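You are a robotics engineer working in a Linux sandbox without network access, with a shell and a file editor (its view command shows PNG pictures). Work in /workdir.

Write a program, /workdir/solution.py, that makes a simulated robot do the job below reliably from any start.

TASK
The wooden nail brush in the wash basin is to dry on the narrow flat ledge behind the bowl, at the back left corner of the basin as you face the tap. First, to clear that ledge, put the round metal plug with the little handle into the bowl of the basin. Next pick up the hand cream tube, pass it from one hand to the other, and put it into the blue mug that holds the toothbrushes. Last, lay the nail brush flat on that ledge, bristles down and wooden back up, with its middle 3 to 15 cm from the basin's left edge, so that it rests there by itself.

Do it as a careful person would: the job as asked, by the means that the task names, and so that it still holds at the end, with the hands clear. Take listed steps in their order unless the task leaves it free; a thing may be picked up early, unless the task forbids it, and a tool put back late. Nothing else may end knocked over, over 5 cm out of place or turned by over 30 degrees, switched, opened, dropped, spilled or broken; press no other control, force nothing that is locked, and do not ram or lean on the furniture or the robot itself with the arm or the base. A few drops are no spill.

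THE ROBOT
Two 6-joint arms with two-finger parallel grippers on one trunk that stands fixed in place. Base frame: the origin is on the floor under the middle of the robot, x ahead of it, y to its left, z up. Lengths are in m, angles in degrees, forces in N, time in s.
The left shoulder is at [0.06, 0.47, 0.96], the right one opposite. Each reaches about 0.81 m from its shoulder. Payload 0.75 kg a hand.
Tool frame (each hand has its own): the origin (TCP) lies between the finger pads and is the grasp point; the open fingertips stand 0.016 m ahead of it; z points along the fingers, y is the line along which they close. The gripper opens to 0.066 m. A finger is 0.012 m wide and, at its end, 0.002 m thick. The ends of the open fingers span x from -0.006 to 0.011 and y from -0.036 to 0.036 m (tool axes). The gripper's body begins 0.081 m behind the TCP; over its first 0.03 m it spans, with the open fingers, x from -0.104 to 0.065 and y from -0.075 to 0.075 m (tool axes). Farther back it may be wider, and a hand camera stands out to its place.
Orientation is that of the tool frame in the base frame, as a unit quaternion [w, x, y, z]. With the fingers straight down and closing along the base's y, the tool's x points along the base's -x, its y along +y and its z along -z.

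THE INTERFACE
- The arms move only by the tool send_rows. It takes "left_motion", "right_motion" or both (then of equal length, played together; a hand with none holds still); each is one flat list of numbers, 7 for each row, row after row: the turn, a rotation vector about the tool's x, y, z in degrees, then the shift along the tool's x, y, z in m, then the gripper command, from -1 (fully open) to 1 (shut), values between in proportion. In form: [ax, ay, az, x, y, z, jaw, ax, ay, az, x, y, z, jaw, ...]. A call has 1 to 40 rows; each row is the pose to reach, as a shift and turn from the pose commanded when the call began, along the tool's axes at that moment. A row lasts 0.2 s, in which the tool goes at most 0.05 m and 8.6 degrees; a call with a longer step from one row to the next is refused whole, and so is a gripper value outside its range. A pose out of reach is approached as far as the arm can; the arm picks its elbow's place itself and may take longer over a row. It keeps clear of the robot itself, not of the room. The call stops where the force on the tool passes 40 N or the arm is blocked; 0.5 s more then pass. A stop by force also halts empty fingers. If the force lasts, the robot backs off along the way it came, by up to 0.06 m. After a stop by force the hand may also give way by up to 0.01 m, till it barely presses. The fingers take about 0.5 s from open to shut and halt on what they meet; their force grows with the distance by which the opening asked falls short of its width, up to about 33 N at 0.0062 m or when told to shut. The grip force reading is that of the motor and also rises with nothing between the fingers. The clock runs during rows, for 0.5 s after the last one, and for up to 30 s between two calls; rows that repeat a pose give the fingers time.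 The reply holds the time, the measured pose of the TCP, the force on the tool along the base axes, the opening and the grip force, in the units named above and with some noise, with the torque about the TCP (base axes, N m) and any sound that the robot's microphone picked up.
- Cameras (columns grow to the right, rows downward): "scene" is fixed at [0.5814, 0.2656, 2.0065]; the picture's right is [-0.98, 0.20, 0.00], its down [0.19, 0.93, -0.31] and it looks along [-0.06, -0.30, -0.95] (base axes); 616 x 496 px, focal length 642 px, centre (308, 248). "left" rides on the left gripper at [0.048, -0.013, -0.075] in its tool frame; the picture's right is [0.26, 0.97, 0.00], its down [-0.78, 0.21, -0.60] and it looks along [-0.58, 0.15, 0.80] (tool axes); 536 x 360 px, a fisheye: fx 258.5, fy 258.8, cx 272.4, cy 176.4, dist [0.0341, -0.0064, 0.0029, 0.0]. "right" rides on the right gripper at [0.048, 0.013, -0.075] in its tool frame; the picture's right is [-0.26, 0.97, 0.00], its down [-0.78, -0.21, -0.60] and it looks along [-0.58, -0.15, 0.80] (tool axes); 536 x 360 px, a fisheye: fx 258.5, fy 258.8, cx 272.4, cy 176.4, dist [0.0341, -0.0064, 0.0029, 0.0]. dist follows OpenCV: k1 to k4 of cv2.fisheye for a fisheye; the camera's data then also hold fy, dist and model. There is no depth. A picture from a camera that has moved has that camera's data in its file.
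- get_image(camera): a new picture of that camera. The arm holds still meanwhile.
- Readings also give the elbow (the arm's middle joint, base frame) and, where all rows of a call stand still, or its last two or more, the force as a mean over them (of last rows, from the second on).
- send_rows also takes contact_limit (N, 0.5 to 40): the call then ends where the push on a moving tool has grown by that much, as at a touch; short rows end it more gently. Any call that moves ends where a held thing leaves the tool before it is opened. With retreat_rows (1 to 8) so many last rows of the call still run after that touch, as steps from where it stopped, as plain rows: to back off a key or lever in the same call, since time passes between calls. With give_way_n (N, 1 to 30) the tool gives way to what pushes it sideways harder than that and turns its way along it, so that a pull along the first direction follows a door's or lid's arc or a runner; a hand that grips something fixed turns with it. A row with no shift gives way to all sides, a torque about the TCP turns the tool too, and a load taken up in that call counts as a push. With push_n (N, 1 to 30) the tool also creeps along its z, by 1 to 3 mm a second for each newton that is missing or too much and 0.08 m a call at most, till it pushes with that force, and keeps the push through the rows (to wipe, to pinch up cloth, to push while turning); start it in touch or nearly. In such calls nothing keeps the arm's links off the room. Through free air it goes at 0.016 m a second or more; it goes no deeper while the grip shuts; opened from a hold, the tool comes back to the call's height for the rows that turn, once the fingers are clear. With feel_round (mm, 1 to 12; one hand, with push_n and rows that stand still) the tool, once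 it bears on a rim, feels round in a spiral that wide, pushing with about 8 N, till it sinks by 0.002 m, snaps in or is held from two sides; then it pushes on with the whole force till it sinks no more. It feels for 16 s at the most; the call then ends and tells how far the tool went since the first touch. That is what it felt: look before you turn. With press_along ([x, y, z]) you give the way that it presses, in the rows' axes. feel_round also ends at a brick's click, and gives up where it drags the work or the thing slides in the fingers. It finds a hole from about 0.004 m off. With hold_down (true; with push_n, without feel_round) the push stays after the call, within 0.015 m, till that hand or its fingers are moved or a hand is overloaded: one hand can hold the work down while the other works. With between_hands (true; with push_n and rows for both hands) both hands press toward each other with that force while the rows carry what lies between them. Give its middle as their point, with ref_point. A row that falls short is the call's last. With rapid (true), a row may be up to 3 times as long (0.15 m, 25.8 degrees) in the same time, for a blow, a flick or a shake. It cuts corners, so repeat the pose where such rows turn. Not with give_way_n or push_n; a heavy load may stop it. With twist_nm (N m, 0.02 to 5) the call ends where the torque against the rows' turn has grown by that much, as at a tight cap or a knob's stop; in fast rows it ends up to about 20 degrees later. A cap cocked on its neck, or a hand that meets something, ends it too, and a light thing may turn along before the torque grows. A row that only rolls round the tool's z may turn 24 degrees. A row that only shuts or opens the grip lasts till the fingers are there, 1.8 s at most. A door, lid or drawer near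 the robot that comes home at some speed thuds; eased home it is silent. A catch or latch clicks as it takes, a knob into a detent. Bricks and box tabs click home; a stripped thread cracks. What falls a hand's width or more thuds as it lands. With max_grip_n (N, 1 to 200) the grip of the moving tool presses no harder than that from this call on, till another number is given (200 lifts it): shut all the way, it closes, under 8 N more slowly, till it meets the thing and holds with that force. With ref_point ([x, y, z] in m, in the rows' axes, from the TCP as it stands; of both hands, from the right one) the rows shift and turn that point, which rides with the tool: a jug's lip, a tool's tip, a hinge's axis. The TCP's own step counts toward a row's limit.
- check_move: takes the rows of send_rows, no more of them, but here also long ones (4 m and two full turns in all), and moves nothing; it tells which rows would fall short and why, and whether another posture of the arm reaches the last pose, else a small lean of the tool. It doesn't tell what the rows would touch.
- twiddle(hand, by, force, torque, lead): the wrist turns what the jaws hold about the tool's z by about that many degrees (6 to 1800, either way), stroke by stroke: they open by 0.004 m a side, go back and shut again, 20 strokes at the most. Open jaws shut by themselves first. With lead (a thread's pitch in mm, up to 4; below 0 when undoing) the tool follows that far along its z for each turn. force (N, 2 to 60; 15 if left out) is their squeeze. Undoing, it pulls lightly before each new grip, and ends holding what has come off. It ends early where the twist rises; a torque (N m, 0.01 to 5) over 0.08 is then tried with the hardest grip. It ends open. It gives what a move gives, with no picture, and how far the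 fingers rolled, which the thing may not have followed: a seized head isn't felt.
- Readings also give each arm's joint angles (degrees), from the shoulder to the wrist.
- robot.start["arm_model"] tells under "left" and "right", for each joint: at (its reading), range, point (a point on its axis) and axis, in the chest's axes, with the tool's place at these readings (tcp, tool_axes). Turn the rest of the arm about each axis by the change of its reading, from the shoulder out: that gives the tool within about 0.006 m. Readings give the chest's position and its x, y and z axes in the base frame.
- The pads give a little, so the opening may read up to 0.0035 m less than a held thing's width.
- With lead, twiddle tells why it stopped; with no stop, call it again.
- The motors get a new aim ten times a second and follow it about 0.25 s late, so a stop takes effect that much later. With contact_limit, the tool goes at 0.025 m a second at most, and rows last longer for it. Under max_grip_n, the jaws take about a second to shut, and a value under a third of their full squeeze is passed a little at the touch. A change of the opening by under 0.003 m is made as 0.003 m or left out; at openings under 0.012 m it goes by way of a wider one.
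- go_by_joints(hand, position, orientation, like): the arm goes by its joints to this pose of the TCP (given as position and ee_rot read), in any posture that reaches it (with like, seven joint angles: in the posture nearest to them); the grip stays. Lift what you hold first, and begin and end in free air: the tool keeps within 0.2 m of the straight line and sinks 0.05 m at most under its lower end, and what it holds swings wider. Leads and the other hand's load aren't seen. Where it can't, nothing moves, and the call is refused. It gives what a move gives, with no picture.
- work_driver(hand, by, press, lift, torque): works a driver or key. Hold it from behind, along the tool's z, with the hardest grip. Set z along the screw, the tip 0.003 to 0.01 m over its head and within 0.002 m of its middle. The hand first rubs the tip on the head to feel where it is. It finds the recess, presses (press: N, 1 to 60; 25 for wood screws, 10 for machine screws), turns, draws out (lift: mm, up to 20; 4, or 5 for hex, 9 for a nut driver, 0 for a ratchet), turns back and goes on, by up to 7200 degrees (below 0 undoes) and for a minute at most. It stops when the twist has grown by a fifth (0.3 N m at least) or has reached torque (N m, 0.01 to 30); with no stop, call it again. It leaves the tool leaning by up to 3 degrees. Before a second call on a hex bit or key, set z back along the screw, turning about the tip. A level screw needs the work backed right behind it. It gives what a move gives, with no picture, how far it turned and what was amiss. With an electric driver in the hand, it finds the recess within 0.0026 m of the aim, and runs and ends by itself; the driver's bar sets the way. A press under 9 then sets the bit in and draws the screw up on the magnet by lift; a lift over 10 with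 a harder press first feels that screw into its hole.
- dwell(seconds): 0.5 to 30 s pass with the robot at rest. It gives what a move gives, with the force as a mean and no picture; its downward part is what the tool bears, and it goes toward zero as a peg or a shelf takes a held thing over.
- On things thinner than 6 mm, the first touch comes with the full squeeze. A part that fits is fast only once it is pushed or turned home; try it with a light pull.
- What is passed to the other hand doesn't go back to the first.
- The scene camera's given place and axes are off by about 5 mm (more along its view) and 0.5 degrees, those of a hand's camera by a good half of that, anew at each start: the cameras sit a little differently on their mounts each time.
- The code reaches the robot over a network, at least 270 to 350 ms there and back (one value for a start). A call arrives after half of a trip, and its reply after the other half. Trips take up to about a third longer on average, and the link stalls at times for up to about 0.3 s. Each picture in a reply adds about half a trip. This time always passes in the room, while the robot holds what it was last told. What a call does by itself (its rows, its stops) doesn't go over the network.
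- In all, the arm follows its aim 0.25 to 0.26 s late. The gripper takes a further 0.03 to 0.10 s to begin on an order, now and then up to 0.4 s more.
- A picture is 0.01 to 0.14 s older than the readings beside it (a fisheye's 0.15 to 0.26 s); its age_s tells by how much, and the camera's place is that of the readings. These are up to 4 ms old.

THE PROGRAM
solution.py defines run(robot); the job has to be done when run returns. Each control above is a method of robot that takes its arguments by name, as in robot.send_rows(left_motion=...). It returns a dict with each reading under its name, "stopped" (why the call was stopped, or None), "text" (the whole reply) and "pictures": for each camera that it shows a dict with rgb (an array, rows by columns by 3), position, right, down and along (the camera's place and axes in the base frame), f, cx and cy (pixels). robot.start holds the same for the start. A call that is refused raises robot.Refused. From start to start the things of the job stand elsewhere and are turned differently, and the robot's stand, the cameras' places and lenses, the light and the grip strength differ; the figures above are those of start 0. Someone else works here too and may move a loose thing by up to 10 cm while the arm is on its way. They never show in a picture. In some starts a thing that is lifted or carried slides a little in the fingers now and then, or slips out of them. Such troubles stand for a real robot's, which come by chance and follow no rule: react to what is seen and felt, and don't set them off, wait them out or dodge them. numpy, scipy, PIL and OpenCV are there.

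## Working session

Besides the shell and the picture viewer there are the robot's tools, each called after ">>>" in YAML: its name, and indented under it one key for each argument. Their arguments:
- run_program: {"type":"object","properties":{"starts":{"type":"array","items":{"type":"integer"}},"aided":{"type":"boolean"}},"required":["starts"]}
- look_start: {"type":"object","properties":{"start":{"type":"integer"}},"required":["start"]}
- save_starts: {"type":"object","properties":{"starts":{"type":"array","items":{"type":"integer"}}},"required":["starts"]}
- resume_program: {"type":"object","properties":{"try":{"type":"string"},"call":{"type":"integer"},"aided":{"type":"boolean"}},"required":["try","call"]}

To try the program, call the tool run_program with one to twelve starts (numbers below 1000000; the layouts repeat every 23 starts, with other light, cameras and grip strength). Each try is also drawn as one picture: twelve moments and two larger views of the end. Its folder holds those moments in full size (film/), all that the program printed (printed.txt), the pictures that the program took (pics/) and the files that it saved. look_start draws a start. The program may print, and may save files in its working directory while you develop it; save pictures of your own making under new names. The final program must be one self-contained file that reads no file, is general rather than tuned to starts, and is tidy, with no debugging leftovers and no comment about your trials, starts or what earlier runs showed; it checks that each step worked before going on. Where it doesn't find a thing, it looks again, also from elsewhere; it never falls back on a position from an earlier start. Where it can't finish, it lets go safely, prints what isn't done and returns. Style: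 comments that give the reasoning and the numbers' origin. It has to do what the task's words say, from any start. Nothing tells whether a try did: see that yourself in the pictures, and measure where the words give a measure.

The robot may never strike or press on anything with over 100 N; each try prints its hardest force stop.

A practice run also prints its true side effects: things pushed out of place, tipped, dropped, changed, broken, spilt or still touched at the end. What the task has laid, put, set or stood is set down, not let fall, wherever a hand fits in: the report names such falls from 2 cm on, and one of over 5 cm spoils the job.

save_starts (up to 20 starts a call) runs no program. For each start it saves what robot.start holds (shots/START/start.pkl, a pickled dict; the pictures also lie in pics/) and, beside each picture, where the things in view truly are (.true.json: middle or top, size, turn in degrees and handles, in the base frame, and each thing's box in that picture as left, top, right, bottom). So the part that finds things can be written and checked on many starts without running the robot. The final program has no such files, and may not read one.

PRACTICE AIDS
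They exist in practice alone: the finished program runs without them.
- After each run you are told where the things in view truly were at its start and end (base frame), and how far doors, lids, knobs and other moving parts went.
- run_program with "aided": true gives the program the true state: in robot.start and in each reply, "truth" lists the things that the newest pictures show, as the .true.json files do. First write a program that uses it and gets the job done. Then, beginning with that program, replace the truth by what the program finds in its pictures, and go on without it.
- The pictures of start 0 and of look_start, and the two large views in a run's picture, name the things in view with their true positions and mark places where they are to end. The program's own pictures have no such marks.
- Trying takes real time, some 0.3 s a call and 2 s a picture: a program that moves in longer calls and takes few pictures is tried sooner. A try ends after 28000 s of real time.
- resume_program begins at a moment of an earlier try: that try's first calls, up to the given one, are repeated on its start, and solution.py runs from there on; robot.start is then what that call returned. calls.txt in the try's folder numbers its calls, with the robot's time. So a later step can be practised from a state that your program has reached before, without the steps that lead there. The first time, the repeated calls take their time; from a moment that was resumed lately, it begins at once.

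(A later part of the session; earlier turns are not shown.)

```bash
cd /workdir; cat dev/explib.py dev/e2.py dev/common.py dev/lv.py dev/mont.py
```

```text
import math, pickle, time
import numpy as np
import cv2
from scipy.spatial.transform import Rotation as Rot

def quat_R(q):
    return Rot.from_quat([q[1], q[2], q[3], q[0]]).as_matrix()

def tool_R(heading, pitch):
    h, p = np.radians([heading, pitch])
    z = np.array([np.sin(p)*np.cos(h), np.sin(p)*np.sin(h), -np.cos(p)])
    y = np.array([-np.sin(h), np.cos(h), 0.0])
    return np.column_stack([np.cross(y, z), y, z])

class Bot:
    def __init__(s, robot):
        s.r = robot; s.last = robot.start; s.jaw = {'left': -1.0, 'right': -1.0}; s.log = [('start', robot.start)]
    def pose(s, h):
        return np.array(s.last[h+'_position']), quat_R(s.last[h+'_ee_rot'])
    def call(s, name, tag=None, **k):
        r = getattr(s.r, name)(**k)
        if 'left_position' in r: s.last = r
        r['args'] = (name, k); s.log.append((tag or name, r))
        return r
    def rows(s, h, p, R, n, jaw=None):
        p0, R0 = s.pose(h)
        d = R0.T @ (np.array(p) - p0); w = Rot.from_matrix(R0.T @ R).as_rotvec(degrees=True)
        j = s.jaw[h] if jaw is None else jaw
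        out = []
        for i in range(1, n+1):
            out += list(w*i/n) + list(d*i/n) + [j]
        s.jaw[h] = j
        return [float(v) for v in out]
    def nrows(s, h, p, R, step):
        p0, R0 = s.pose(h)
        return int(max(1, np.ceil(np.linalg.norm(np.array(p)-p0)/step), np.ceil(np.degrees(Rot.from_matrix(R0.T@R).magnitude())/6)))
    def move(s, h, p, R, step=0.03, jaw=None, tag=None, **k):
        n = min(40, s.nrows(h, p, R, step))
        r = s.call('send_rows', tag, **{h+'_motion': s.rows(h, p, R, n, jaw)}, **k)
        p1, R1 = s.pose(h)
        print(tag, h, 'err', ((p1-p)*1000).round(1), 'rot', Rot.from_matrix(R1@R.T).as_rotvec(degrees=True).round(1), 'F', r[h+'_contact_force'], 'w', r[h+'_grip_width'], r[h+'_grip_force'], r['stopped'], 't', r['time_s'])
        return r
    def grip(s, h, jaw, **k):
        s.jaw[h] = jaw
        r = s.call('send_rows', 'grip', **{h+'_motion': [0,0,0,0,0,0,jaw]*3}, **k)
        print('grip', h, r[h+'_grip_width'], r[h+'_grip_force'], r[h+'_position'], r[h+'_contact_force'])
        return r
    def look(s, cam, tag=None):
        return s.call('get_image', tag or 'img_'+cam, camera=cam)
    def save(s):
        pickle.dump(s.log, open('log.pkl', 'wb'))

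def truth(r):
    t = r.get('truth')
    if isinstance(t, dict): t = t.get('things', t)
    return {x['name']: x for x in t}

def Rz(a): return Rot.from_euler('z', a, degrees=True).as_matrix()
def Ry(a): return Rot.from_euler('y', a, degrees=True).as_matrix()
L1, L2, L3, OFF = 0.3059, 0.3, 0.2, 11.3
def shoulder(h): return np.array([0.06, 0.47 if h == 'left' else -0.47, 0.96])
def ik(h, p, R):
    w = np.array(p) - L3*R[:,2] - shoulder(h)
    a1 = np.degrees(np.arctan2(w[1], w[0])); r = np.hypot(w[0], w[1]); d = np.linalg.norm(w)
    if d > L1+L2: return []
    be = np.degrees(np.arccos((L1**2+d*d-L2**2)/(2*L1*d))); ga = np.degrees(np.arccos((L2**2+d*d-L1**2)/(2*L2*d)))
    line = np.degrees(np.arctan2(r, w[2])); a2 = line-be-OFF; fore = line+ga
    M = (Rz(a1)@Ry(fore)).T@R
    a5 = np.degrees(np.arccos(np.clip(M[2,2],-1,1))); a4 = np.degrees(np.arctan2(M[1,2],M[0,2])); a6 = np.degrees(np.arctan2(M[2,1],-M[2,0]))
    wr = lambda a: (a+180)%360-180
    return [np.array([a1,a2,fore-a2,a4,a5,a6]), np.array([a1,a2,fore-a2,wr(a4+180),-a5,wr(a6+180)])]
def like(h, a):
    s = -1 if h == 'left' else 1
    return [float(v) for v in (s*a[0], a[1], 0, a[2], s*a[3], a[4], s*a[5])]
def joints(b, h):
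    q = b.last[h+'_joint angles']; s = -1 if h == 'left' else 1
    return np.array([s*q[0], q[1], q[3], s*q[4], q[5], s*q[6]])
def goj(b, h, p, R, k):
    a = ik(h, p, R)[k]; q = Rot.from_matrix(R).as_quat()
    r = b.call('go_by_joints', hand=h, position=[float(v) for v in p], orientation=[float(v) for v in (q[3], *q[:3])], like=like(h, a))
    print('goj', h, a.round(), joints(b, h).round(), ((b.pose(h)[0]-p)*1000).round(1), r['time_s'], r['stopped'])
FLIP = np.diag([-1., -1, 1])
def run(robot):
    b = Bot(robot)
    T = truth(robot.start)
    def look(c, tag):
        r = b.look(c, tag); T.update(truth(r)); return r
    def show(n):
        print('   TRUE', n, T[n]['centre'], T[n].get('yaw'), T[n].get('tilt'), T[n].get('foot_top_z'), 'L', b.last['left_position'], 'R', b.last['right_position'], joints(b,'left').round(), joints(b,'right').round())
    def fine(h, p, R, tag, step=0.02, **k):
        for i in range(3):
            b.move(h, p, R, step=step, tag=tag, **k)
            if np.linalg.norm(b.pose(h)[0]-p) < 0.002: break
    jaw = lambda w: float(np.clip(1-2*w/0.066, -1, 1))
    try:
        by = T['wash basin']['top'][1]
        RR = tool_R(80, 65)@FLIP
        print(ik('right', [0.40,-0.22,1.05], RR))
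        k = int(np.argmin([abs(a[3]) + (a[4]<0)*200 for a in ik('right', [0.40,-0.22,1.05], RR)]))
        goj(b, 'right', [0.36,-0.25,1.08], RR, k)
        R = tool_R(-20, 40)
        for d in (0.16, 0.07, 0.03, 0.0):
            g = np.array(T['plug']['centre'])*[1,1,0] + [0,0,0.835]
            fine('left', g - d*R[:,2], R, f'plug{d}', step=0.03 if d > 0.1 else 0.02, jaw=jaw(0.066 if d > 0.1 else 0.045))
            look('left', f'plug{d}'); show('plug')
        b.grip('left', 1.0); look('left', 'plugheld'); show('plug')
        b.move('left', g + [0,0,0.03], R, step=0.01, tag='lift'); look('left', 'plugheld'); show('plug')
        b.move('left', g + [-0.14,0,0.03], R, tag='back')
        R = tool_R(-35, 40)
        g = np.array([0.49, by-0.01, 0.835-0.106])
        b.move('left', g + [0,0,0.1], R, tag='over'); look('left', 'plugheld'); show('plug')
        fine('left', g + [0,0,0.002], R, 'down'); look('left', 'plugheld'); show('plug')
        b.grip('left', jaw(0.045))
        b.move('left', g + [-0.02,0.02,0.17], R, tag='up', jaw=-1); look('left', 'plugdown'); show('plug')
        R = tool_R(-38, 50)
        for d in (0.15, 0.08, 0.04, 0.0):
            g = np.array(T['cream tube']['centre'])*[1,1,0] + [0,0,0.850]
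            fine('left', g - d*tool_R(-38,65)[:,2], R, f'tube{d}')
            look('left', f'tube{d}'); show('cream tube')
        b.grip('left', 1.0); look('left', 'tubeheld'); show('cream tube')
        b.move('left', g + [0,0,0.025], R, step=0.01, tag='lift'); look('left', 'tubeheld'); show('cream tube')
        b.move('left', g + [-0.16,0.03,0.05], R, tag='back'); look('left', 'tubeheld'); show('cream tube')
        psi = (T['cream tube']['yaw'] + 38 + 90 + 20) % 180 - 90 - 20
        hl = -90 - psi/2 + 10; hr = hl + 180 + psi
        print('psi', psi, hl, hr)
        R = tool_R(hl, 50); g = np.array([0.43, 0.0, 0.92])
        b.move('left', g, R, tag='hand'); look('left', 'tubeheld'); show('cream tube')
        RR = tool_R(hr, 65)@FLIP
        for d in (0.12, 0.06, 0.03, 0.0):
            look('scene', 'handover')
            c = np.array(T['cream tube']['centre']); top = c + [0,0,0.0625-0.014]
            fine('right', top - d*RR[:,2], RR, f'take{d}', jaw=jaw(0.066 if d > 0.1 else 0.04))
            look('right', f'take{d}'); show('cream tube')
        b.grip('right', 1.0); look('right', 'both'); show('cream tube')
        b.grip('left', -1.0); look('right', 'rheld'); show('cream tube')
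        b.move('left', g - 0.15*R[:,2], R, tag='away'); look('right', 'rheld'); look('left', 'rheld'); show('cream tube')
        b.move('left', [0.36, 0.3, 1.05], tool_R(-60, 40), tag='away')
        RR = tool_R(2, 65)@FLIP
        m = np.array([0.686, by-0.215+0.012, 1.05])
        cur = joints(b, 'right')
        k = int(np.argmin([np.abs(a-cur).max() for a in ik('right', m - [0.12,0,0], RR)]))
        goj(b, 'right', m - [0.12,0,0], RR, k); look('right', 'mug'); show('cream tube')
        fine('right', m, RR, 'mug'); look('right', 'mug'); show('cream tube')
        c = np.array(T['cream tube']['centre'])
        m[:2] += m[:2] - c[:2]
        for z in (1.04, 1.02, 1.0, 0.98, 0.96, 0.945, 0.932):
            m[2] = z
            b.move('right', m, RR, step=0.005, tag=f'in{z}'); look('right', 'in'); show('cream tube'); show('toothbrush'); show('toothbrush mug')
        b.grip('right', jaw(0.03)); look('right', 'rel'); show('cream tube')
        b.move('right', m - 0.12*RR[:,2] + [0,0,0.03], RR, step=0.02, tag='out'); look('right', 'rel'); look('scene', 'rel'); show('cream tube')
        b.move('right', [0.42, -0.35, 1.1], RR, tag='out')
        R = tool_R(-90, 33)
        for d in (0.17, 0.08, 0.03, 0.0):
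            g = np.array(T['nail brush']['centre'])*[1,1,0] + [0,0,0.735]
            fine('left', g - d*R[:,2], R, f'brush{d}', step=0.025)
            look('left', f'brush{d}'); show('nail brush')
        b.grip('left', 1.0); look('left', 'brushheld'); show('nail brush')
        b.move('left', g + [0,0,0.13], R, step=0.02, tag='lift'); look('left', 'brushheld'); show('nail brush')
        R = tool_R(-45, 33); g = np.array([0.672, by+0.205, 0.735+0.106])
        b.move('left', g + [0,0,0.025], R, tag='over'); look('left', 'brushheld'); show('nail brush')
        fine('left', g, R, 'down', step=0.008); look('left', 'brushheld'); show('nail brush')
        b.grip('left', -1.0)
        b.move('left', g - 0.15*R[:,2], R, tag='away'); look('left', 'brushdown'); show('nail brush')
    finally:
        b.save()
import json, pickle, numpy as np, cv2
def shot(s):
    d=pickle.load(open(f'/workdir/shots/{s}/start.pkl','rb'))
    T={}
    for c in ('scene','left','right'):
        for th in json.load(open(f'/workdir/shots/{s}/pics/000_{c}.true.json'))['things']: T.setdefault(th['name'],th)
    return d,T
def project(p,P):
    Q=(np.asarray(P,float)-p['position'])@np.array([p['right'],p['down'],p['along']]).T
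    if p.get('model')=='fisheye':
        r=np.hypot(Q[...,0],Q[...,1])+1e-12; t=np.arctan2(r,Q[...,2]); k=p['dist']
        d=t*(1+k[0]*t**2+k[1]*t**4+k[2]*t**6+k[3]*t**8)
        return np.stack([p['cx']+p['f']*d*Q[...,0]/r,p['cy']+p['fy']*d*Q[...,1]/r],-1)
    return np.stack([p['cx']+p['f']*Q[...,0]/Q[...,2],p['cy']+p['f']*Q[...,1]/Q[...,2]],-1)
def rect(p,x0,x1,y0,y1,z,res=0.001):
    # rows: x descending (wall at the top); columns: y descending (left at left)
    X,Y=np.meshgrid(np.arange(x1,x0,-res),np.arange(y1,y0,-res),indexing='ij')
    uv=project(p,np.stack([X,Y,np.full_like(X,z)],-1)).astype(np.float32)
    return cv2.remap(p['rgb'],uv[...,0],uv[...,1],cv2.INTER_CUBIC)
def rrect(x0,x1,hy,r,z,n=12):
    P=[]
    for cx,cy,a in ((x1-r,hy-r,0),(x0+r,hy-r,90),(x0+r,-hy+r,180),(x1-r,-hy+r,270)):
        t=np.radians(a+np.linspace(0,90,n)); P+=list(np.c_[cx+r*np.cos(t),cy+r*np.sin(t),np.full(n,z)])
    P=np.array(P+P[:1]); out=[]
    for a,b in zip(P[:-1],P[1:]):
        k=max(1,int(np.linalg.norm(b-a)/0.005)); out+=[a+(b-a)*i/k for i in range(k)]
    return np.array(out)
def circ(c,r,n=48):
    t=np.linspace(0,2*np.pi,n); return np.array(c)+np.c_[r*np.cos(t),r*np.sin(t),0*t]
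def draw(img,p,P,col,s=1):
    uv=(project(p,P)+0.5)*s-0.5
    for a,b in zip(uv[:-1],uv[1:]):
        if np.linalg.norm(a-b)<100*s and np.abs(a).max()<1e4: cv2.line(img,tuple((a*16).astype(int)),tuple((b*16).astype(int)),col,1,cv2.LINE_AA,4)
def tr(r):
    t=r.get('truth')
    if isinstance(t,dict): t=t.get('things',t)
    return {x['name']:x for x in t}
def grid(ims,cols,out):
    h=max(i.shape[0] for i in ims);w=max(i.shape[1] for i in ims);rows=(len(ims)+cols-1)//cols
    W=np.zeros((h*rows,w*cols,3),np.uint8)
    for k,i in enumerate(ims): W[h*(k//cols):h*(k//cols)+i.shape[0],w*(k%cols):w*(k%cols)+i.shape[1]]=i
    cv2.imwrite(out,W[...,::-1])
from common import *
from explib import quat_R
import time,glob
np.set_printoptions(linewidth=200,suppress=True,precision=4)
for f in sorted(glob.glob('/workdir/dev/p[0-2]_*.py')): exec(open(f).read())
def logviews(run,fix=True):
    L=pickle.load(open(f'/workdir/runs/{run}/log.pkl','rb')); out=[]; T={}; last=None
    for tag,r in L:
        if 'left_position' in r: last=r
        if r.get('truth'): T=dict(T,**tr(r))
        for c,p in r['pictures'].items():
            v=View(p); v.tag=tag; v.cam=c; v.T=T; v.last=last; v.pic=p
            if c!='scene':
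                v.tool=Pose(last[c+'_position'],quat_R(last[c+'_ee_rot'])); v.w=last[c+'_grip_width']
            out.append(v)
    for c,side in(('left',1),('right',-1)):
        S=[v.mount_shift(side) for v in [v for v in out if v.cam==c and v.w>0.065][:4]]
        sh=max(S,key=lambda s:s[1])[0]
        for v in out:
            if v.cam==c:
                v.camera=v.camera+v.tool.R@sh; v.hide_fingers(v.w); v.read_tool=v.tool
                if fix:
                    D=v.room_turn(np.eye(3)); v.D=D
                    v.camera=Pose(v.tool.p+D@(v.camera.p-v.tool.p),D@v.camera.R); v.tool=Pose(v.tool.p,D@v.tool.R)
    return out
def dr(img,v,P,col,s=1):
    uv=(v.project(np.array(P,float))+0.5)*s-0.5
    for a,b in zip(uv[:-1],uv[1:]):
        if np.linalg.norm(a-b)<100*s and np.abs(a).max()<1e4: cv2.line(img,tuple((a*16).astype(int)),tuple((b*16).astype(int)),col,1,cv2.LINE_AA,4)
def canvas(v,s=1):
    im=cv2.resize((255*(v.rgb/255.)**0.8).astype(np.uint8),None,fx=s,fy=s,interpolation=cv2.INTER_CUBIC)
    m=cv2.resize(v.open_view,None,fx=s,fy=s,interpolation=cv2.INTER_NEAREST)
    cv2.drawContours(im,cv2.findContours((m>.5).astype(np.uint8),cv2.RETR_LIST,cv2.CHAIN_APPROX_NONE)[0],-1,(255,255,0),1)
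    cv2.putText(im,str(getattr(v,'tag','')),(3,14),0,0.5,(255,255,0))
    return im
import sys
from PIL import Image, ImageDraw
def mont(files, out, cols=3, scale=1.0):
    ims=[Image.open(f).convert('RGB') for f in files]
    w=int(max(i.width for i in ims)*scale);h=int(max(i.height for i in ims)*scale)
    rows=(len(ims)+cols-1)//cols
    W=Image.new('RGB',(w*cols,h*rows))
    for k,(i,f) in enumerate(zip(ims,files)):
        i=i.resize((int(i.width*scale),int(i.height*scale)),Image.LANCZOS)
        ImageDraw.Draw(i).text((3,3),'/'.join(f.split('/')[-3:]).replace('pics/',''),fill=(255,255,0))
        W.paste(i,(w*(k%cols),h*(k//cols)))
    W.save(out)
if __name__=='__main__':
    mont(sys.argv[4:],sys.argv[1],int(sys.argv[2]),float(sys.argv[3]))
```

```bash
cd /workdir; cat dev/t8.py dev/t6.py dev/t4.py; ls runs/004_start7 runs/004_start7/pics | head -80; cat shots/0/pics/000_scene.true.json | head -c 3500
```

```text
from lv import *
from scipy.optimize import minimize
from scipy.ndimage import binary_fill_holes
V=[v for v in logviews('004_start7',False) if v.cam=='left']
V=[V[i] for i in (1,2,5,7,10,11)]+[v for v in logviews('003_start0',False) if v.cam=='right'][4:6]
M=[]
for v in V:
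    g=cv2.GaussianBlur(v.rgb.max(2).astype(np.float32),(0,0),1); m=(g<0.38*np.percentile(g,70)).astype(np.uint8)
    m=cv2.morphologyEx(m,cv2.MORPH_OPEN,np.ones((5,5),np.uint8)); M.append(binary_fill_holes(m))
Z=[0.019,-0.002,-0.025,-0.038,-0.052,-0.075]
x0=np.array([[-1,8,2],[-5,11,12],[-9,14,24],[-12,16,32],[-16,16,34],[-30,16,36]],float)
def mask(v,X):
    h=np.zeros((360,536),np.uint8); zz=np.linspace(Z[0],Z[-1],13)
    a,b,c=[np.interp(-zz,-np.array(Z),X[:,k]) for k in range(3)]
    for side in(-1,1):
        S=np.stack([np.c_[x,side*(v.w/2+y),zz] for x,y in((a,0*c),(b,0*c),(b,c),(a,c))],1)
        px=v.project(v.tool(S)).round().astype(np.int32)
        for i in range(12): cv2.fillConvexPoly(h,cv2.convexHull(px[i:i+2].reshape(-1,2)),1)
    return h>0
rr,cc=np.indices((360,536)); ok=(np.hypot(cc-272,rr-176)<270)&(rr>95)
def cost(x):
    X=x.reshape(-1,3)*1e-3; t=0
    for v,m in zip(V,M):
        h=mask(v,X); t+=((h&~m&ok).sum()+1.5*(m&~h&ok).sum())
    return t/1e3+0.01*((x-x0.ravel())**2).sum()
r=minimize(cost,x0.ravel(),method='Powell',options=dict(xtol=.05,maxiter=4)); X=r.x.reshape(-1,3); print(X.round(1),r.fun)
ims=[]
for v in V[:5]+V[-1:]:
    v.open_view=1-mask(v,X*1e-3).astype(np.float32); ims.append(canvas(v))
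grid(ims,3,'/tmp/a.png')
from common import *
from explib import quat_R
import time
np.set_printoptions(linewidth=200,suppress=True,precision=4)
exec(open('p0_head.py').read()); TIPS=np.zeros((2,4,3)); exec(open('p1_view.py').read())
V=[]
for s in range(40):
    d,T=shot(s)
    for h,side in(('left',1),('right',-1)):
        v=View(d['pictures'][h]); v.tool=Pose(d[h+'_position'],quat_R(d[h+'_ee_rot'])); V.append((v,side))
v=V[0][0]
px=np.array([[(140,104),(195,96),(193,121),(160,182)],[(405,168),(359,138),(351,156),(363,220)]],float)
cam=v.tool.inverse()@v.camera
r=v.rays(px)@v.tool.R
Y=np.array([[-0.046,-0.034,-0.033,-0.033],[0.046,0.035,0.033,0.033]])
TIP_OUTLINES=cam.p+r*((Y-cam.p[1])/r[...,1])[...,None]
print(TIP_OUTLINES)
from scipy.optimize import minimize
for it in range(3):
    S=[v.mount_shift(side) for v,side in V]
    sh=np.array([s*[1,side,1] for (s,_),(v,side) in zip(S,V)]); val=np.array([x for _,x in S])
    ok=val>0.35
    print('mean',sh[ok].mean(0),'L',sh[::2][ok[::2]].mean(0),'R',sh[1::2][ok[1::2]].mean(0),'sd',sh[ok].std(0),np.sort(val)[::8].round(2))
    m=sh[ok].mean(0); TIP_OUTLINES=TIP_OUTLINES-m; sh=sh-m
    base=TIP_OUTLINES.copy()
    def tot(x):
        O=base.copy(); O[...,[0,2]]+=x.reshape(2,4,2)*1e-3; t=0
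        along=np.linspace(0.08,0.92,8)[:,None,None,None]
        for k in np.nonzero(val>0.6)[0][::2]:
            v,side=V[k]; o=(O-sh[k])*[1,side,1]
            p=v.project(v.tool(o[:,:-1]+along*np.diff(o,axis=1)).reshape(-1,3)); a=v.project(v.tool(o[:,:-1]+(along+.02)*np.diff(o,axis=1)).reshape(-1,3))
            n=unit(a-p)[:,::-1]*[1,-1]*side*np.tile(np.repeat([1,-1],3),8)[:,None]; l=v.layer('light',.75)
            t+=np.tanh((v.read(l,(p+1.5*n)[None])-v.read(l,(p-1.5*n)[None]))/.7).mean()
        return -t+0.002*x@x
    x=minimize(tot,np.zeros(16),method='Powell',options=dict(xtol=.02,maxiter=3)).x
    TIP_OUTLINES=base.copy(); TIP_OUTLINES[...,[0,2]]+=x.reshape(2,4,2)*1e-3
print(TIP_OUTLINES.round(4).tolist())
from common import *
from explib import *
import sys
def near(h,p,R,a):
    s=ik(h,p,R); return min(s,key=lambda x:np.abs(x-a).max())
def jr(r,h):
    q=r[h+'_joint angles']; s=-1 if h=='left' else 1
    return np.array([s*q[0],q[1],q[3],s*q[4],q[5],s*q[6]])
np.set_printoptions(linewidth=200,suppress=True,precision=2)
W=np.full((1200,1500,3),255,np.uint8)
for ri,run in enumerate(['005_start7','005_start1','005_start11']):
  L=pickle.load(open(f'/workdir/runs/{run}/log.pkl','rb'))
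  for h in('left','right'):
    r=L[0][1]; pc=np.array(r[h+'_position']);Rc=quat_R(r[h+'_ee_rot'])
    E=[];D=[];prev=jr(r,h); FK=[]
    for tag,r in L[1:]:
        n,k=r['args']
        if n=='go_by_joints' and k['hand']==h: pc=np.array(k['position']);Rc=quat_R(k['orientation'])
        elif n=='send_rows' and h+'_motion' in k:
            row=k[h+'_motion'][-7:]; pc=pc+Rc@row[3:6]; Rc=Rc@Rot.from_rotvec(row[:3],degrees=True).as_matrix()
        if h+'_position' not in r: continue
        q=jr(r,h); qc=near(h,pc,Rc,q); E.append(qc-q); D.append(q-prev); prev=q
        FK.append(near(h,np.array(r[h+'_position']),quat_R(r[h+'_ee_rot']),q)-q)
    E=np.array(E);D=np.array(D)
    print(run,h,'ik-read',np.mean(FK,0),np.std(FK,0))
    for j in range(6):
        pos=E[2:50][D[2:50,j]>0.5,j];neg=E[2:50][D[2:50,j]<-0.5,j]
        print('   j',j,'pos %.2f±%.2f neg %.2f±%.2f'%(pos.mean(),pos.std(),neg.mean(),neg.std()), 'small',np.abs(E[2:50][np.abs(D[2:50,j])<0.15,j]).max(initial=0).round(2))
    if ri==0 and h=='left': print(np.c_[D,E][2:16])
runs/004_start7:
calls.txt
film
film.png
log.pkl
pics
printed.txt
solution.py

runs/004_start7/pics:
000_left.json
000_left.png
000_right.json
000_right.png
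000_scene.json
000_scene.png
006_left.json
006_left.png
008_left.json
008_left.png
011_left.json
011_left.png
013_left.json
013_left.png
015_left.json
015_left.png
018_left.json
018_left.png
021_left.json
021_left.png
026_left.json
026_left.png
030_left.json
030_left.png
035_left.json
035_left.png
039_left.json
039_left.png
041_left.json
041_left.png
046_left.json
046_left.png
048_left.json
048_left.png
050_left.json
050_left.png
053_left.json
053_left.png
055_left.json
055_left.png
056_scene.json
056_scene.png
061_right.json
061_right.png
062_scene.json
062_scene.png
066_right.json
066_right.png
067_scene.json
067_scene.png
070_right.json
070_right.png
071_scene.json
071_scene.png
073_right.json
073_right.png
075_right.json
075_right.png
078_right.json
078_right.png
080_right.json
080_right.png
081_left.json
081_left.png
{"time_s": 0.0, "things": [{"name": "plug", "centre": [0.668, 0.205, 0.824], "size": [0.048, 0.048, 0.024], "yaw": 146.0, "tilt": 0, "foot_top_z": [0.812, 0.836], "handles": [[0.668, 0.205, 0.832]], "box": [236, 417, 263, 444]}, {"name": "wash basin", "top": [0.467, -0.057, 0.706], "size": [0.4, 0.2], "yaw": -90.0}, {"name": "cream tube", "centre": [0.669, 0.121, 0.874], "size": [0.044, 0.032, 0.125], "yaw": 107.0, "tilt": 0, "foot_top_z": [0.812, 0.937], "box": [228, 365, 249, 392]}, {"name": "toothbrush mug", "centre": [0.686, -0.272, 0.865], "size": [0.078, 0.076, 0.105], "yaw": -90.0, "tilt": 0, "foot_top_z": [0.812, 0.917], "box": [170, 150, 219, 208]}, {"name": "nail brush", "centre": [0.46, 0.03, 0.723], "size": [0.095, 0.036, 0.034], "yaw": -90.0, "tilt": 0, "foot_top_z": [0.706, 0.74], "box": [327, 298, 353, 346]}, {"name": "basin ledge", "top": [0.682, 0.153, 0.812], "size": [0.12, 0.09], "yaw": -90.0}, {"name": "basin tap", "centre": [0.663,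 -0.057, 0.925], "handles": [[0.602, -0.057, 0.933]], "moves": "turns", "axis": [0.0, 1.0, 0.0], "pivot": [0.697, -0.057, 0.912], "now": -0.0, "shut_open": [0.0, 28.0], "box": [198, 259, 267, 292]}]}
```

View /workdir/start0/pics/000_scene.png

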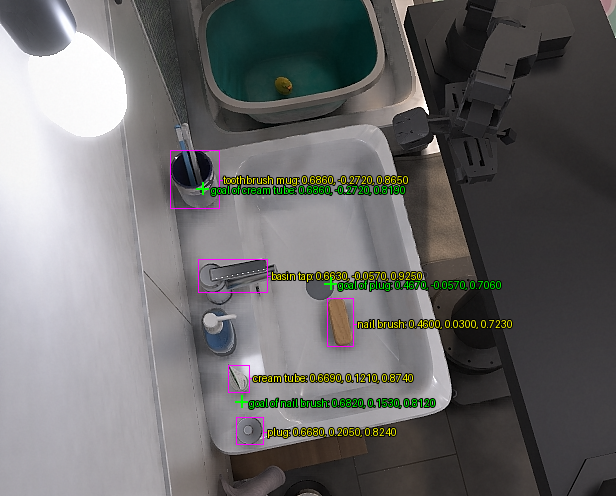

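```bash
cd /workdir; P=runs/004_start7/pics; python dev/mont.py /tmp/a.png 3 1.0 $P/006_left.png $P/008_left.png $P/011_left.png $P/015_left.png $P/030_left.png $P/035_left.png $P/039_left.png $P/041_left.png $P/050_left.png $P/061_right.png $P/066_right.png $P/080_right.png; for i in 0 1 2 3 4 5 6 7 8 9 10 11; do echo shots/$i/pics/000_scene.png; done | xargs python dev/mont.py /tmp/b.png 4 0.7
```

```text
(no output)
```

View /tmp/a.png

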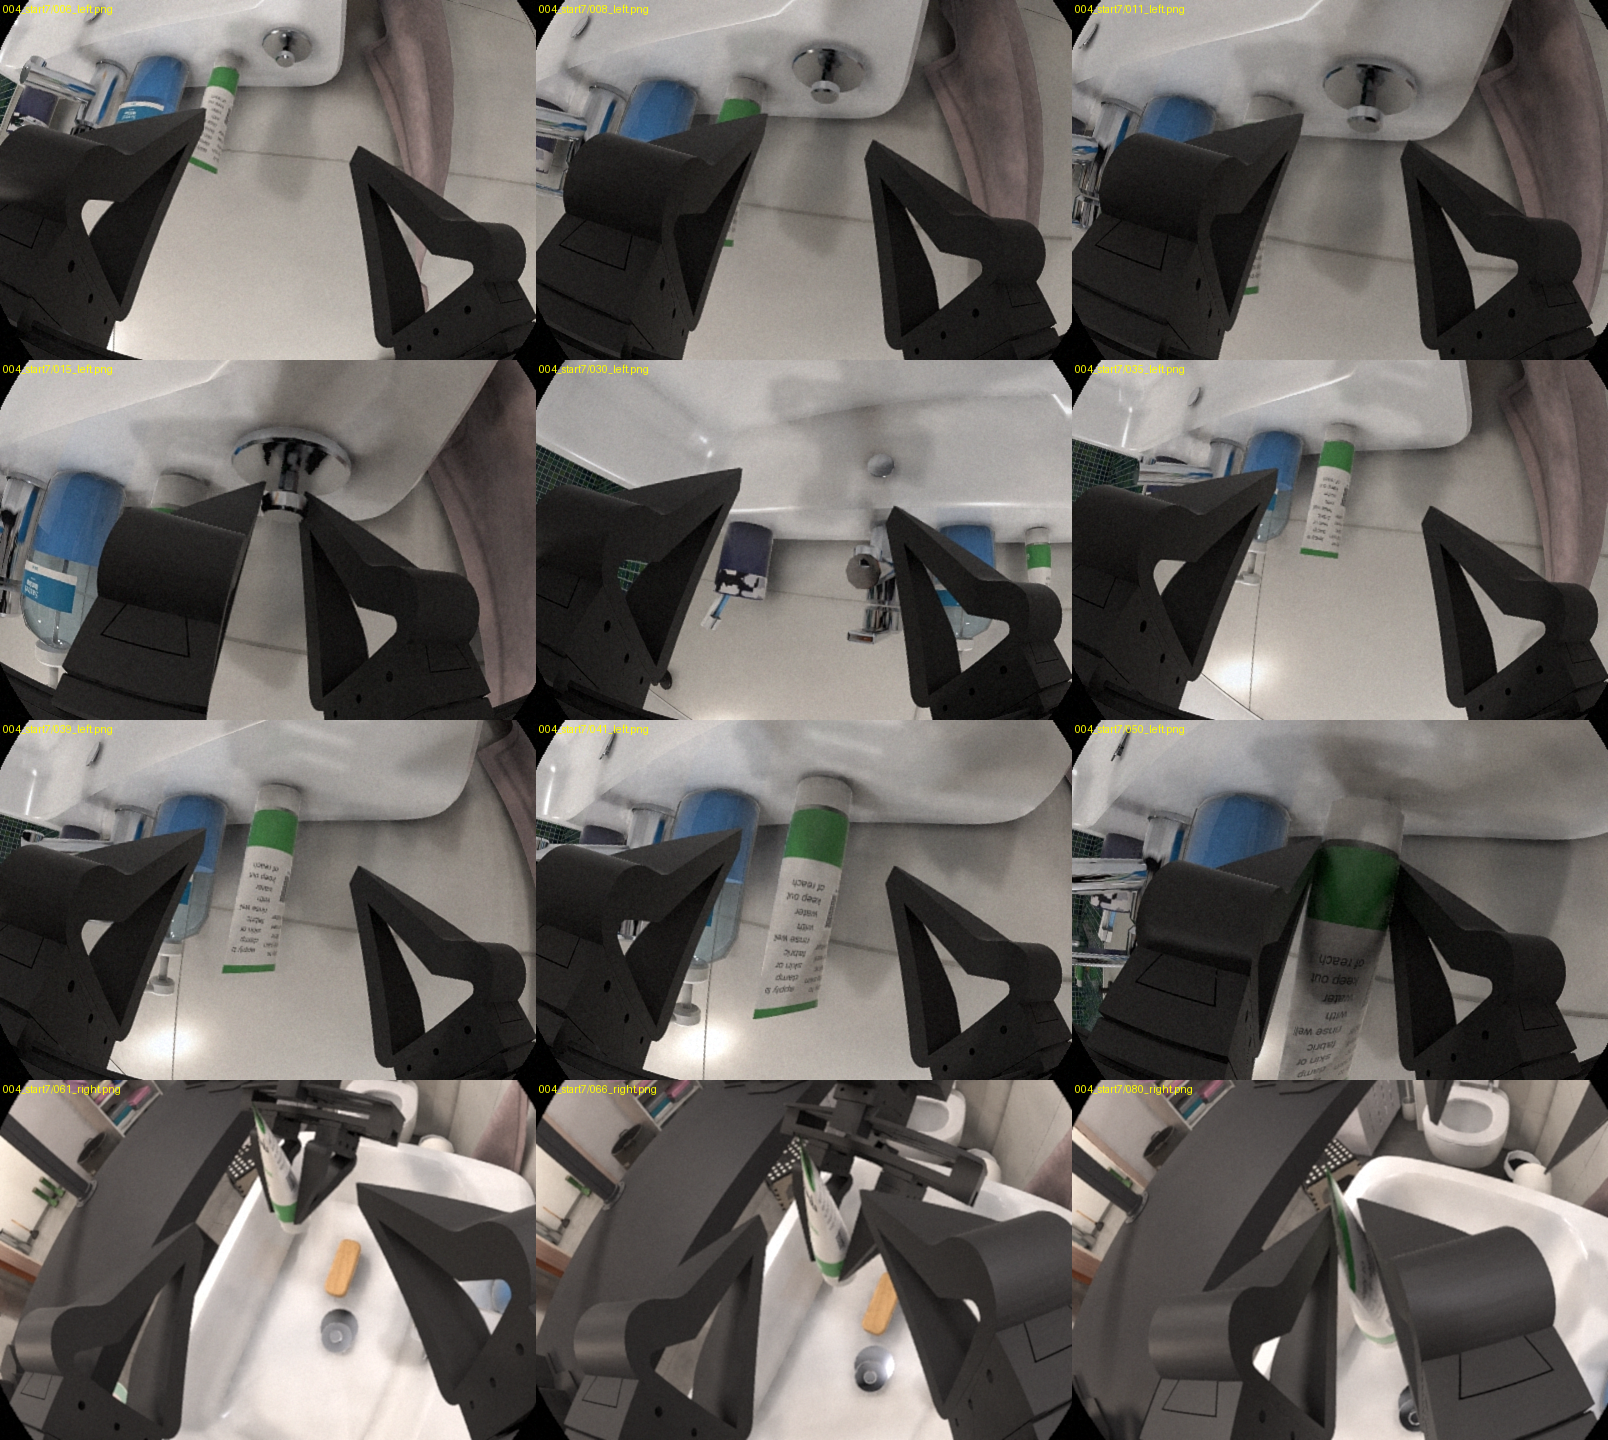

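View /tmp/b.png

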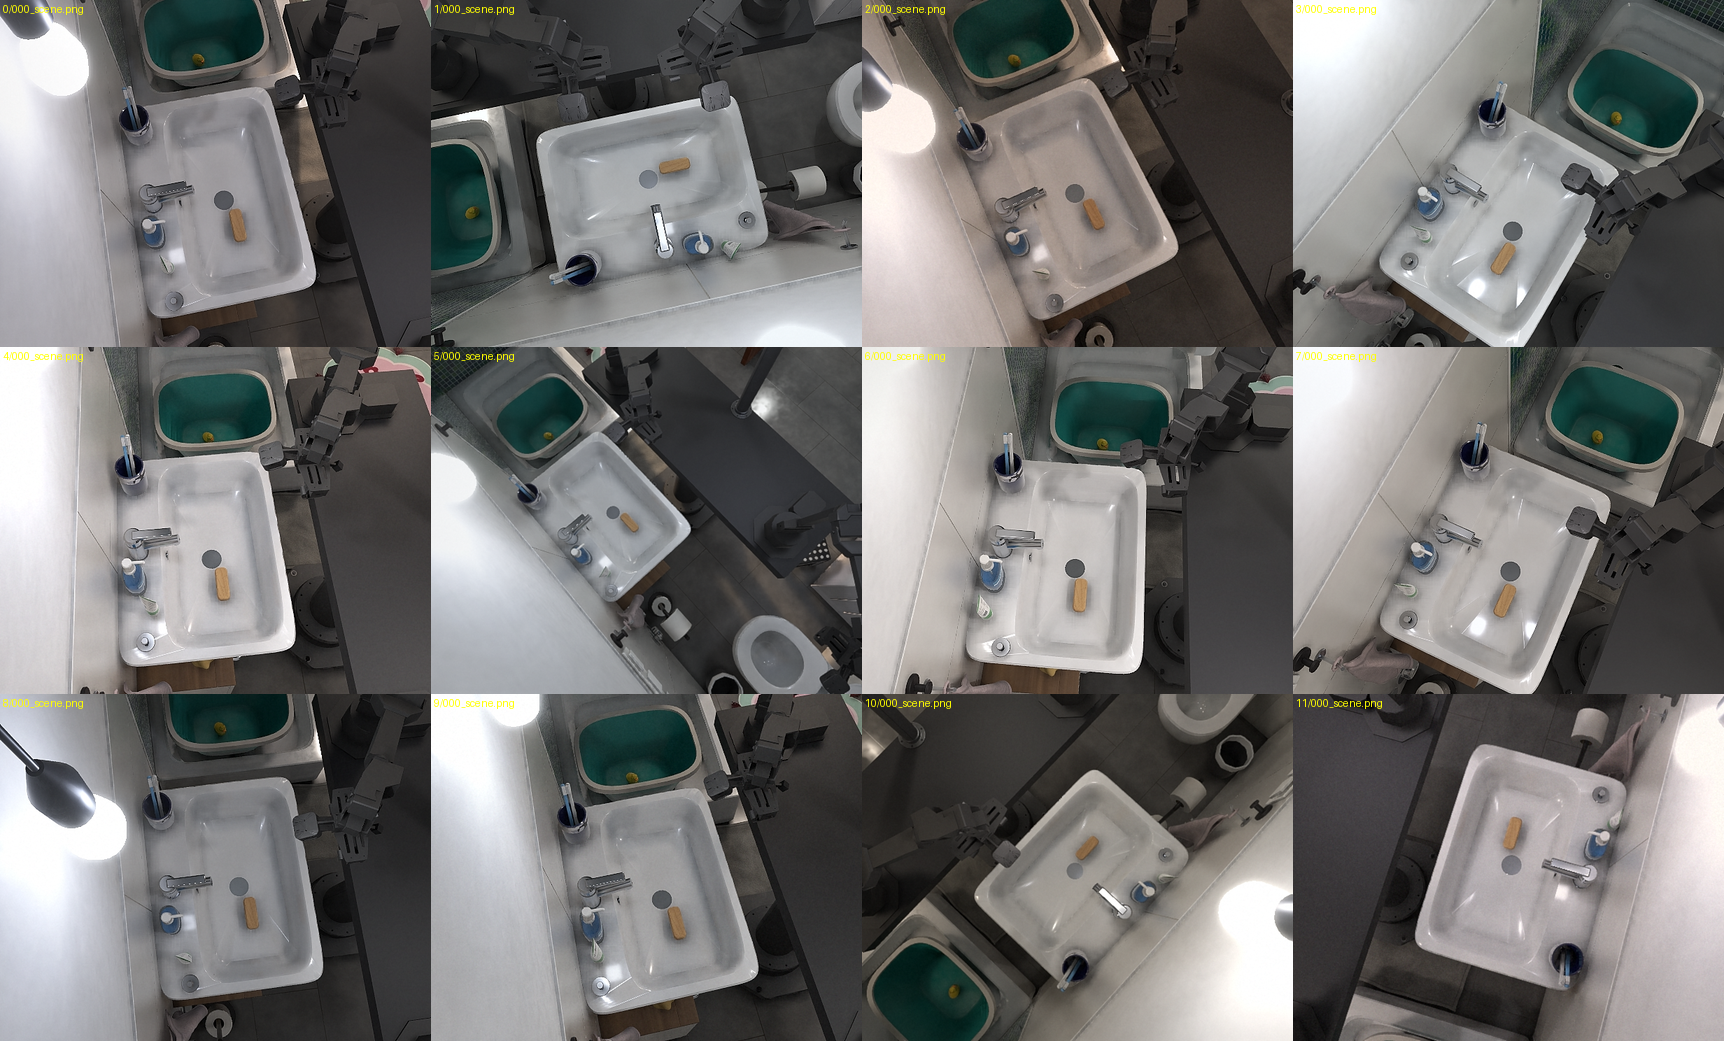

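```bash
cd /workdir; tail -12 runs/004_start7/calls.txt | cut -c1-200; head -5 runs/005_start7/calls.txt | cut -c1-200; tail -8 runs/005_start7/calls.txt | cut -c1-200; cat dev/e3.py; cd dev; python - <<'E'
from common import *
from explib import *
L=pickle.load(open('/workdir/runs/004_start7/log.pkl','rb'))
print(L[-1][1]['text'])
T={}
for t,r in L:
    if r.get('truth'):
        for x in (r['truth'] if isinstance(r['truth'],list) else r['truth']['things']): T[(x['name'],round(x.get('centre',[0])[0],2) if 'tooth' in x['name'] else 0)]=x
for k,x in T.items(): print(x)
E
```

```text
60 75.3 s get_image
61 75.8 s get_image
62 77.2 s send_rows
63 77.5 s get_image
64 79.3 s send_rows
65 79.6 s get_image
66 82.3 s send_rows
67 82.6 s get_image
68 84.6 s send_rows
69 84.9 s get_image
70 85.4 s get_image
71 88.0 s send_rows
1 2.4 s go_by_joints
2 6.8 s send_rows
3 9.3 s send_rows
4 11.8 s send_rows
5 13.2 s send_rows
48 103.1 s send_rows
49 104.6 s send_rows
50 108.4 s dwell
51 110.8 s send_rows
52 112.9 s send_rows
53 114.8 s go_by_joints
54 116.2 s send_rows
55 116.5 s get_image
def run(robot):
    b = Bot(robot)
    rng = np.random.default_rng(1)
    try:
        goj(b, 'right', [0.36,-0.25,1.08], tool_R(80, 65)@FLIP, 0)
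        b.move('left', [0.5,0.25,1.03], tool_R(-35,40))
        base = {'left': (np.array([0.5,0.25,1.03]), -35, 40, np.eye(3)), 'right': (np.array([0.42,-0.2,1.08]), 80, 70, FLIP)}
        cur = {h: np.zeros(5) for h in base}
        for i in range(44):
            sc = [1,1,0.3,0.1][i%4]
            k = {}
            for h,(p,hd,pi,F) in base.items():
                cur[h] = np.clip(cur[h]*(1-sc) + sc*rng.uniform(-1,1,5)*[0.07,0.06,0.05,12,8], -20, 20)
                k[h+'_motion'] = b.rows(h, p+cur[h][:3], tool_R(hd+cur[h][3], pi+cur[h][4])@F, 8 if sc == 1 else 3)
            r = b.call('send_rows', **k)
            if i % 11 == 10: b.call('dwell', seconds=3)
            if r['stopped']: print(r['stopped'])
        # wrist crossing by joints
        def fk(h, a):
            A = Rz(a[0]); R = A@Ry(a[1]+a[2])@Rz(a[3])@Ry(a[4])@Rz(a[5])
            return shoulder(h) + A@Ry(a[1]+OFF)@[0,0,L1] + A@Ry(a[1]+a[2])@[0,0,L2] + L3*R[:,2], R
        b.move('left', [0.36,0.35,1.05], tool_R(-35,40))
        b.move('right', [0.5,-0.2,1.06], tool_R(50,70)@FLIP)
        a = joints(b,'right'); print(a)
        a[3] = 90; a[5] = 90; a[4] = -18
        p, R = fk('right', a); print(p)
        goj(b, 'right', p, R, 1)
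        b.move('right', [0.55,-0.26,1.06], tool_R(0,75)@FLIP); print(joints(b,'right'))
        b.look('right')
    finally:
        b.save()
time_s: 88.0
left_position: [0.3614, 0.2979, 1.0597]
left_ee_rot: [0.307, 0.473, 0.808, -0.174]
left_contact_force: [12.1, -2.6, 4.9]
left_moment: [-0.06, 0.26, -0.14]
left_grip_width: 0.0656
left_grip_force: 0.1
left_joint angles: [13.8, -21.2, 0.0, 121.1, 35.7, 54.7, -61.4]
left_elbow: [0.009, 0.483, 1.261]
right_position: [0.4259, 0.0079, 1.0067]
right_ee_rot: [-0.477, 0.384, 0.752, 0.244]
right_contact_force: [18.2, 11.5, 1.0]
right_moment: [-0.1, 0.02, 0.16]
right_grip_width: 0.0096
right_grip_force: 33.4
right_joint angles: [35.1, 53.5, 0.0, 36.3, 64.8, 90.8, 89.8]
right_elbow: [0.2859, -0.3109, 1.0909]
left joints allow a turn about the tool's z of: [110.0, -230.0]
chest position: [0.0001, 0.0001, 0.9599]
chest axes: [[1.0, 0.0, 0.0], [0.0, 1.0, 0.0], [0.0, 0.0, 1.0]]
{'name': 'plug', 'centre': [0.485, -0.075, 0.718], 'size': [0.048, 0.048, 0.024], 'yaw': 83.0, 'tilt': 0, 'foot_top_z': [0.706, 0.73], 'handles': [[0.485, -0.075, 0.726]]}
{'name': 'wash basin', 'top': [0.467, -0.057, 0.706], 'size': [0.4, 0.2], 'yaw': -90.0}
{'name': 'cream tube', 'centre': [0.427, 0.006, 0.96], 'size': [0.044, 0.032, 0.125], 'yaw': -52.0, 'tilt': 5, 'foot_top_z': [0.895, 1.024]}
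{'name': 'toothbrush mug', 'centre': [0.686, -0.272, 0.865], 'size': [0.078, 0.076, 0.105], 'yaw': -90.0, 'tilt': 0, 'foot_top_z': [0.812, 0.917]}
{'name': 'nail brush', 'centre': [0.46, 0.03, 0.723], 'size': [0.095, 0.036, 0.034], 'yaw': -90.0, 'tilt': 0, 'foot_top_z': [0.706, 0.74]}
{'name': 'basin ledge', 'top': [0.682, 0.153, 0.812], 'size': [0.12, 0.09], 'yaw': -90.0}
{'name': 'basin tap', 'centre': [0.663, -0.057, 0.925], 'handles': [[0.602, -0.057, 0.933]], 'moves': 'turns', 'axis': [0.0, 1.0, 0.0], 'pivot': [0.697, -0.057, 0.912], 'now': -0.0, 'shut_open': [0.0, 28.0]}
{'name': 'toothbrush', 'centre': [0.68, -0.286, 0.899], 'size': [0.18, 0.012, 0.016], 'yaw': -90.0, 'tilt': 63, 'foot_top_z': [0.816, 0.983]}
{'name': 'toothbrush', 'centre': [0.692, -0.286, 0.9], 'size': [0.18, 0.012, 0.016], 'yaw': -90.0, 'tilt': 63, 'foot_top_z': [0.816, 0.984]}
{'name': 'sea breeze hand soap pump', 'centre': [0.682, 0.031, 0.974], 'handles': [[0.688, 0.031, 0.982]], 'moves': 'slides', 'axis': [0.0, 0.0, -1.0], 'now': -0.0, 'shut_open': [0.0, 0.012]}
{'name': 'hand towel loop', 'centre': [0.703, 0.326, 1.033], 'size': [0.037, 0.008, 0.05], 'yaw': -90.0, 'tilt': 4, 'foot_top_z': [1.008, 1.058]}
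{'name': 'soap dispenser', 'centre': [0.688, 0.031, 0.879], 'size': [0.072, 0.05, 0.134], 'yaw': -90.0, 'tilt': 0, 'foot_top_z': [0.812, 0.946]}
{'name': 'hand towel', 'centre': [0.695, 0.327, 0.754], 'corners': [[0.728, 0.386, 0.599], [0.702, 0.387, 0.606], [0.632, 0.283, 0.687], [0.739, 0.268, 0.745]], 'top_z': 1.007, 'own_corners': [[0.699, 0.326, 1.007], [0.739, 0.268, 0.745], [0.677, 0.355, 0.55], [0.739, 0.335, 0.66]], 'lies_open': 0.1}
{'name': 'extractor fan switch', 'centre': [0.729, 0.403, 1.14], 'handles': [[0.725, 0.403, 1.14]], 'moves': 'turns', 'axis': [0.0, 1.0, 0.0], 'pivot': [0.733, 0.403, 1.14], 'now': -0.0, 'shut_open': [0.0, 7.0]}
{'name': 'bath sponge', 'centre': [0.542, 0.175, 0.57], 'corners': [[0.583, 0.138, 0.569], [0.535, 0.235, 0.57], [0.504, 0.213, 0.57], [0.547, 0.113, 0.564]], 'top_z': 0.589}
{'name': 'toilet roll', 'centre': [0.6, 0.493, 0.544], 'size': [0.108, 0.108, 0.098], 'yaw': 90.0, 'tilt': 91, 'foot_top_z': [0.489, 0.598]}
```

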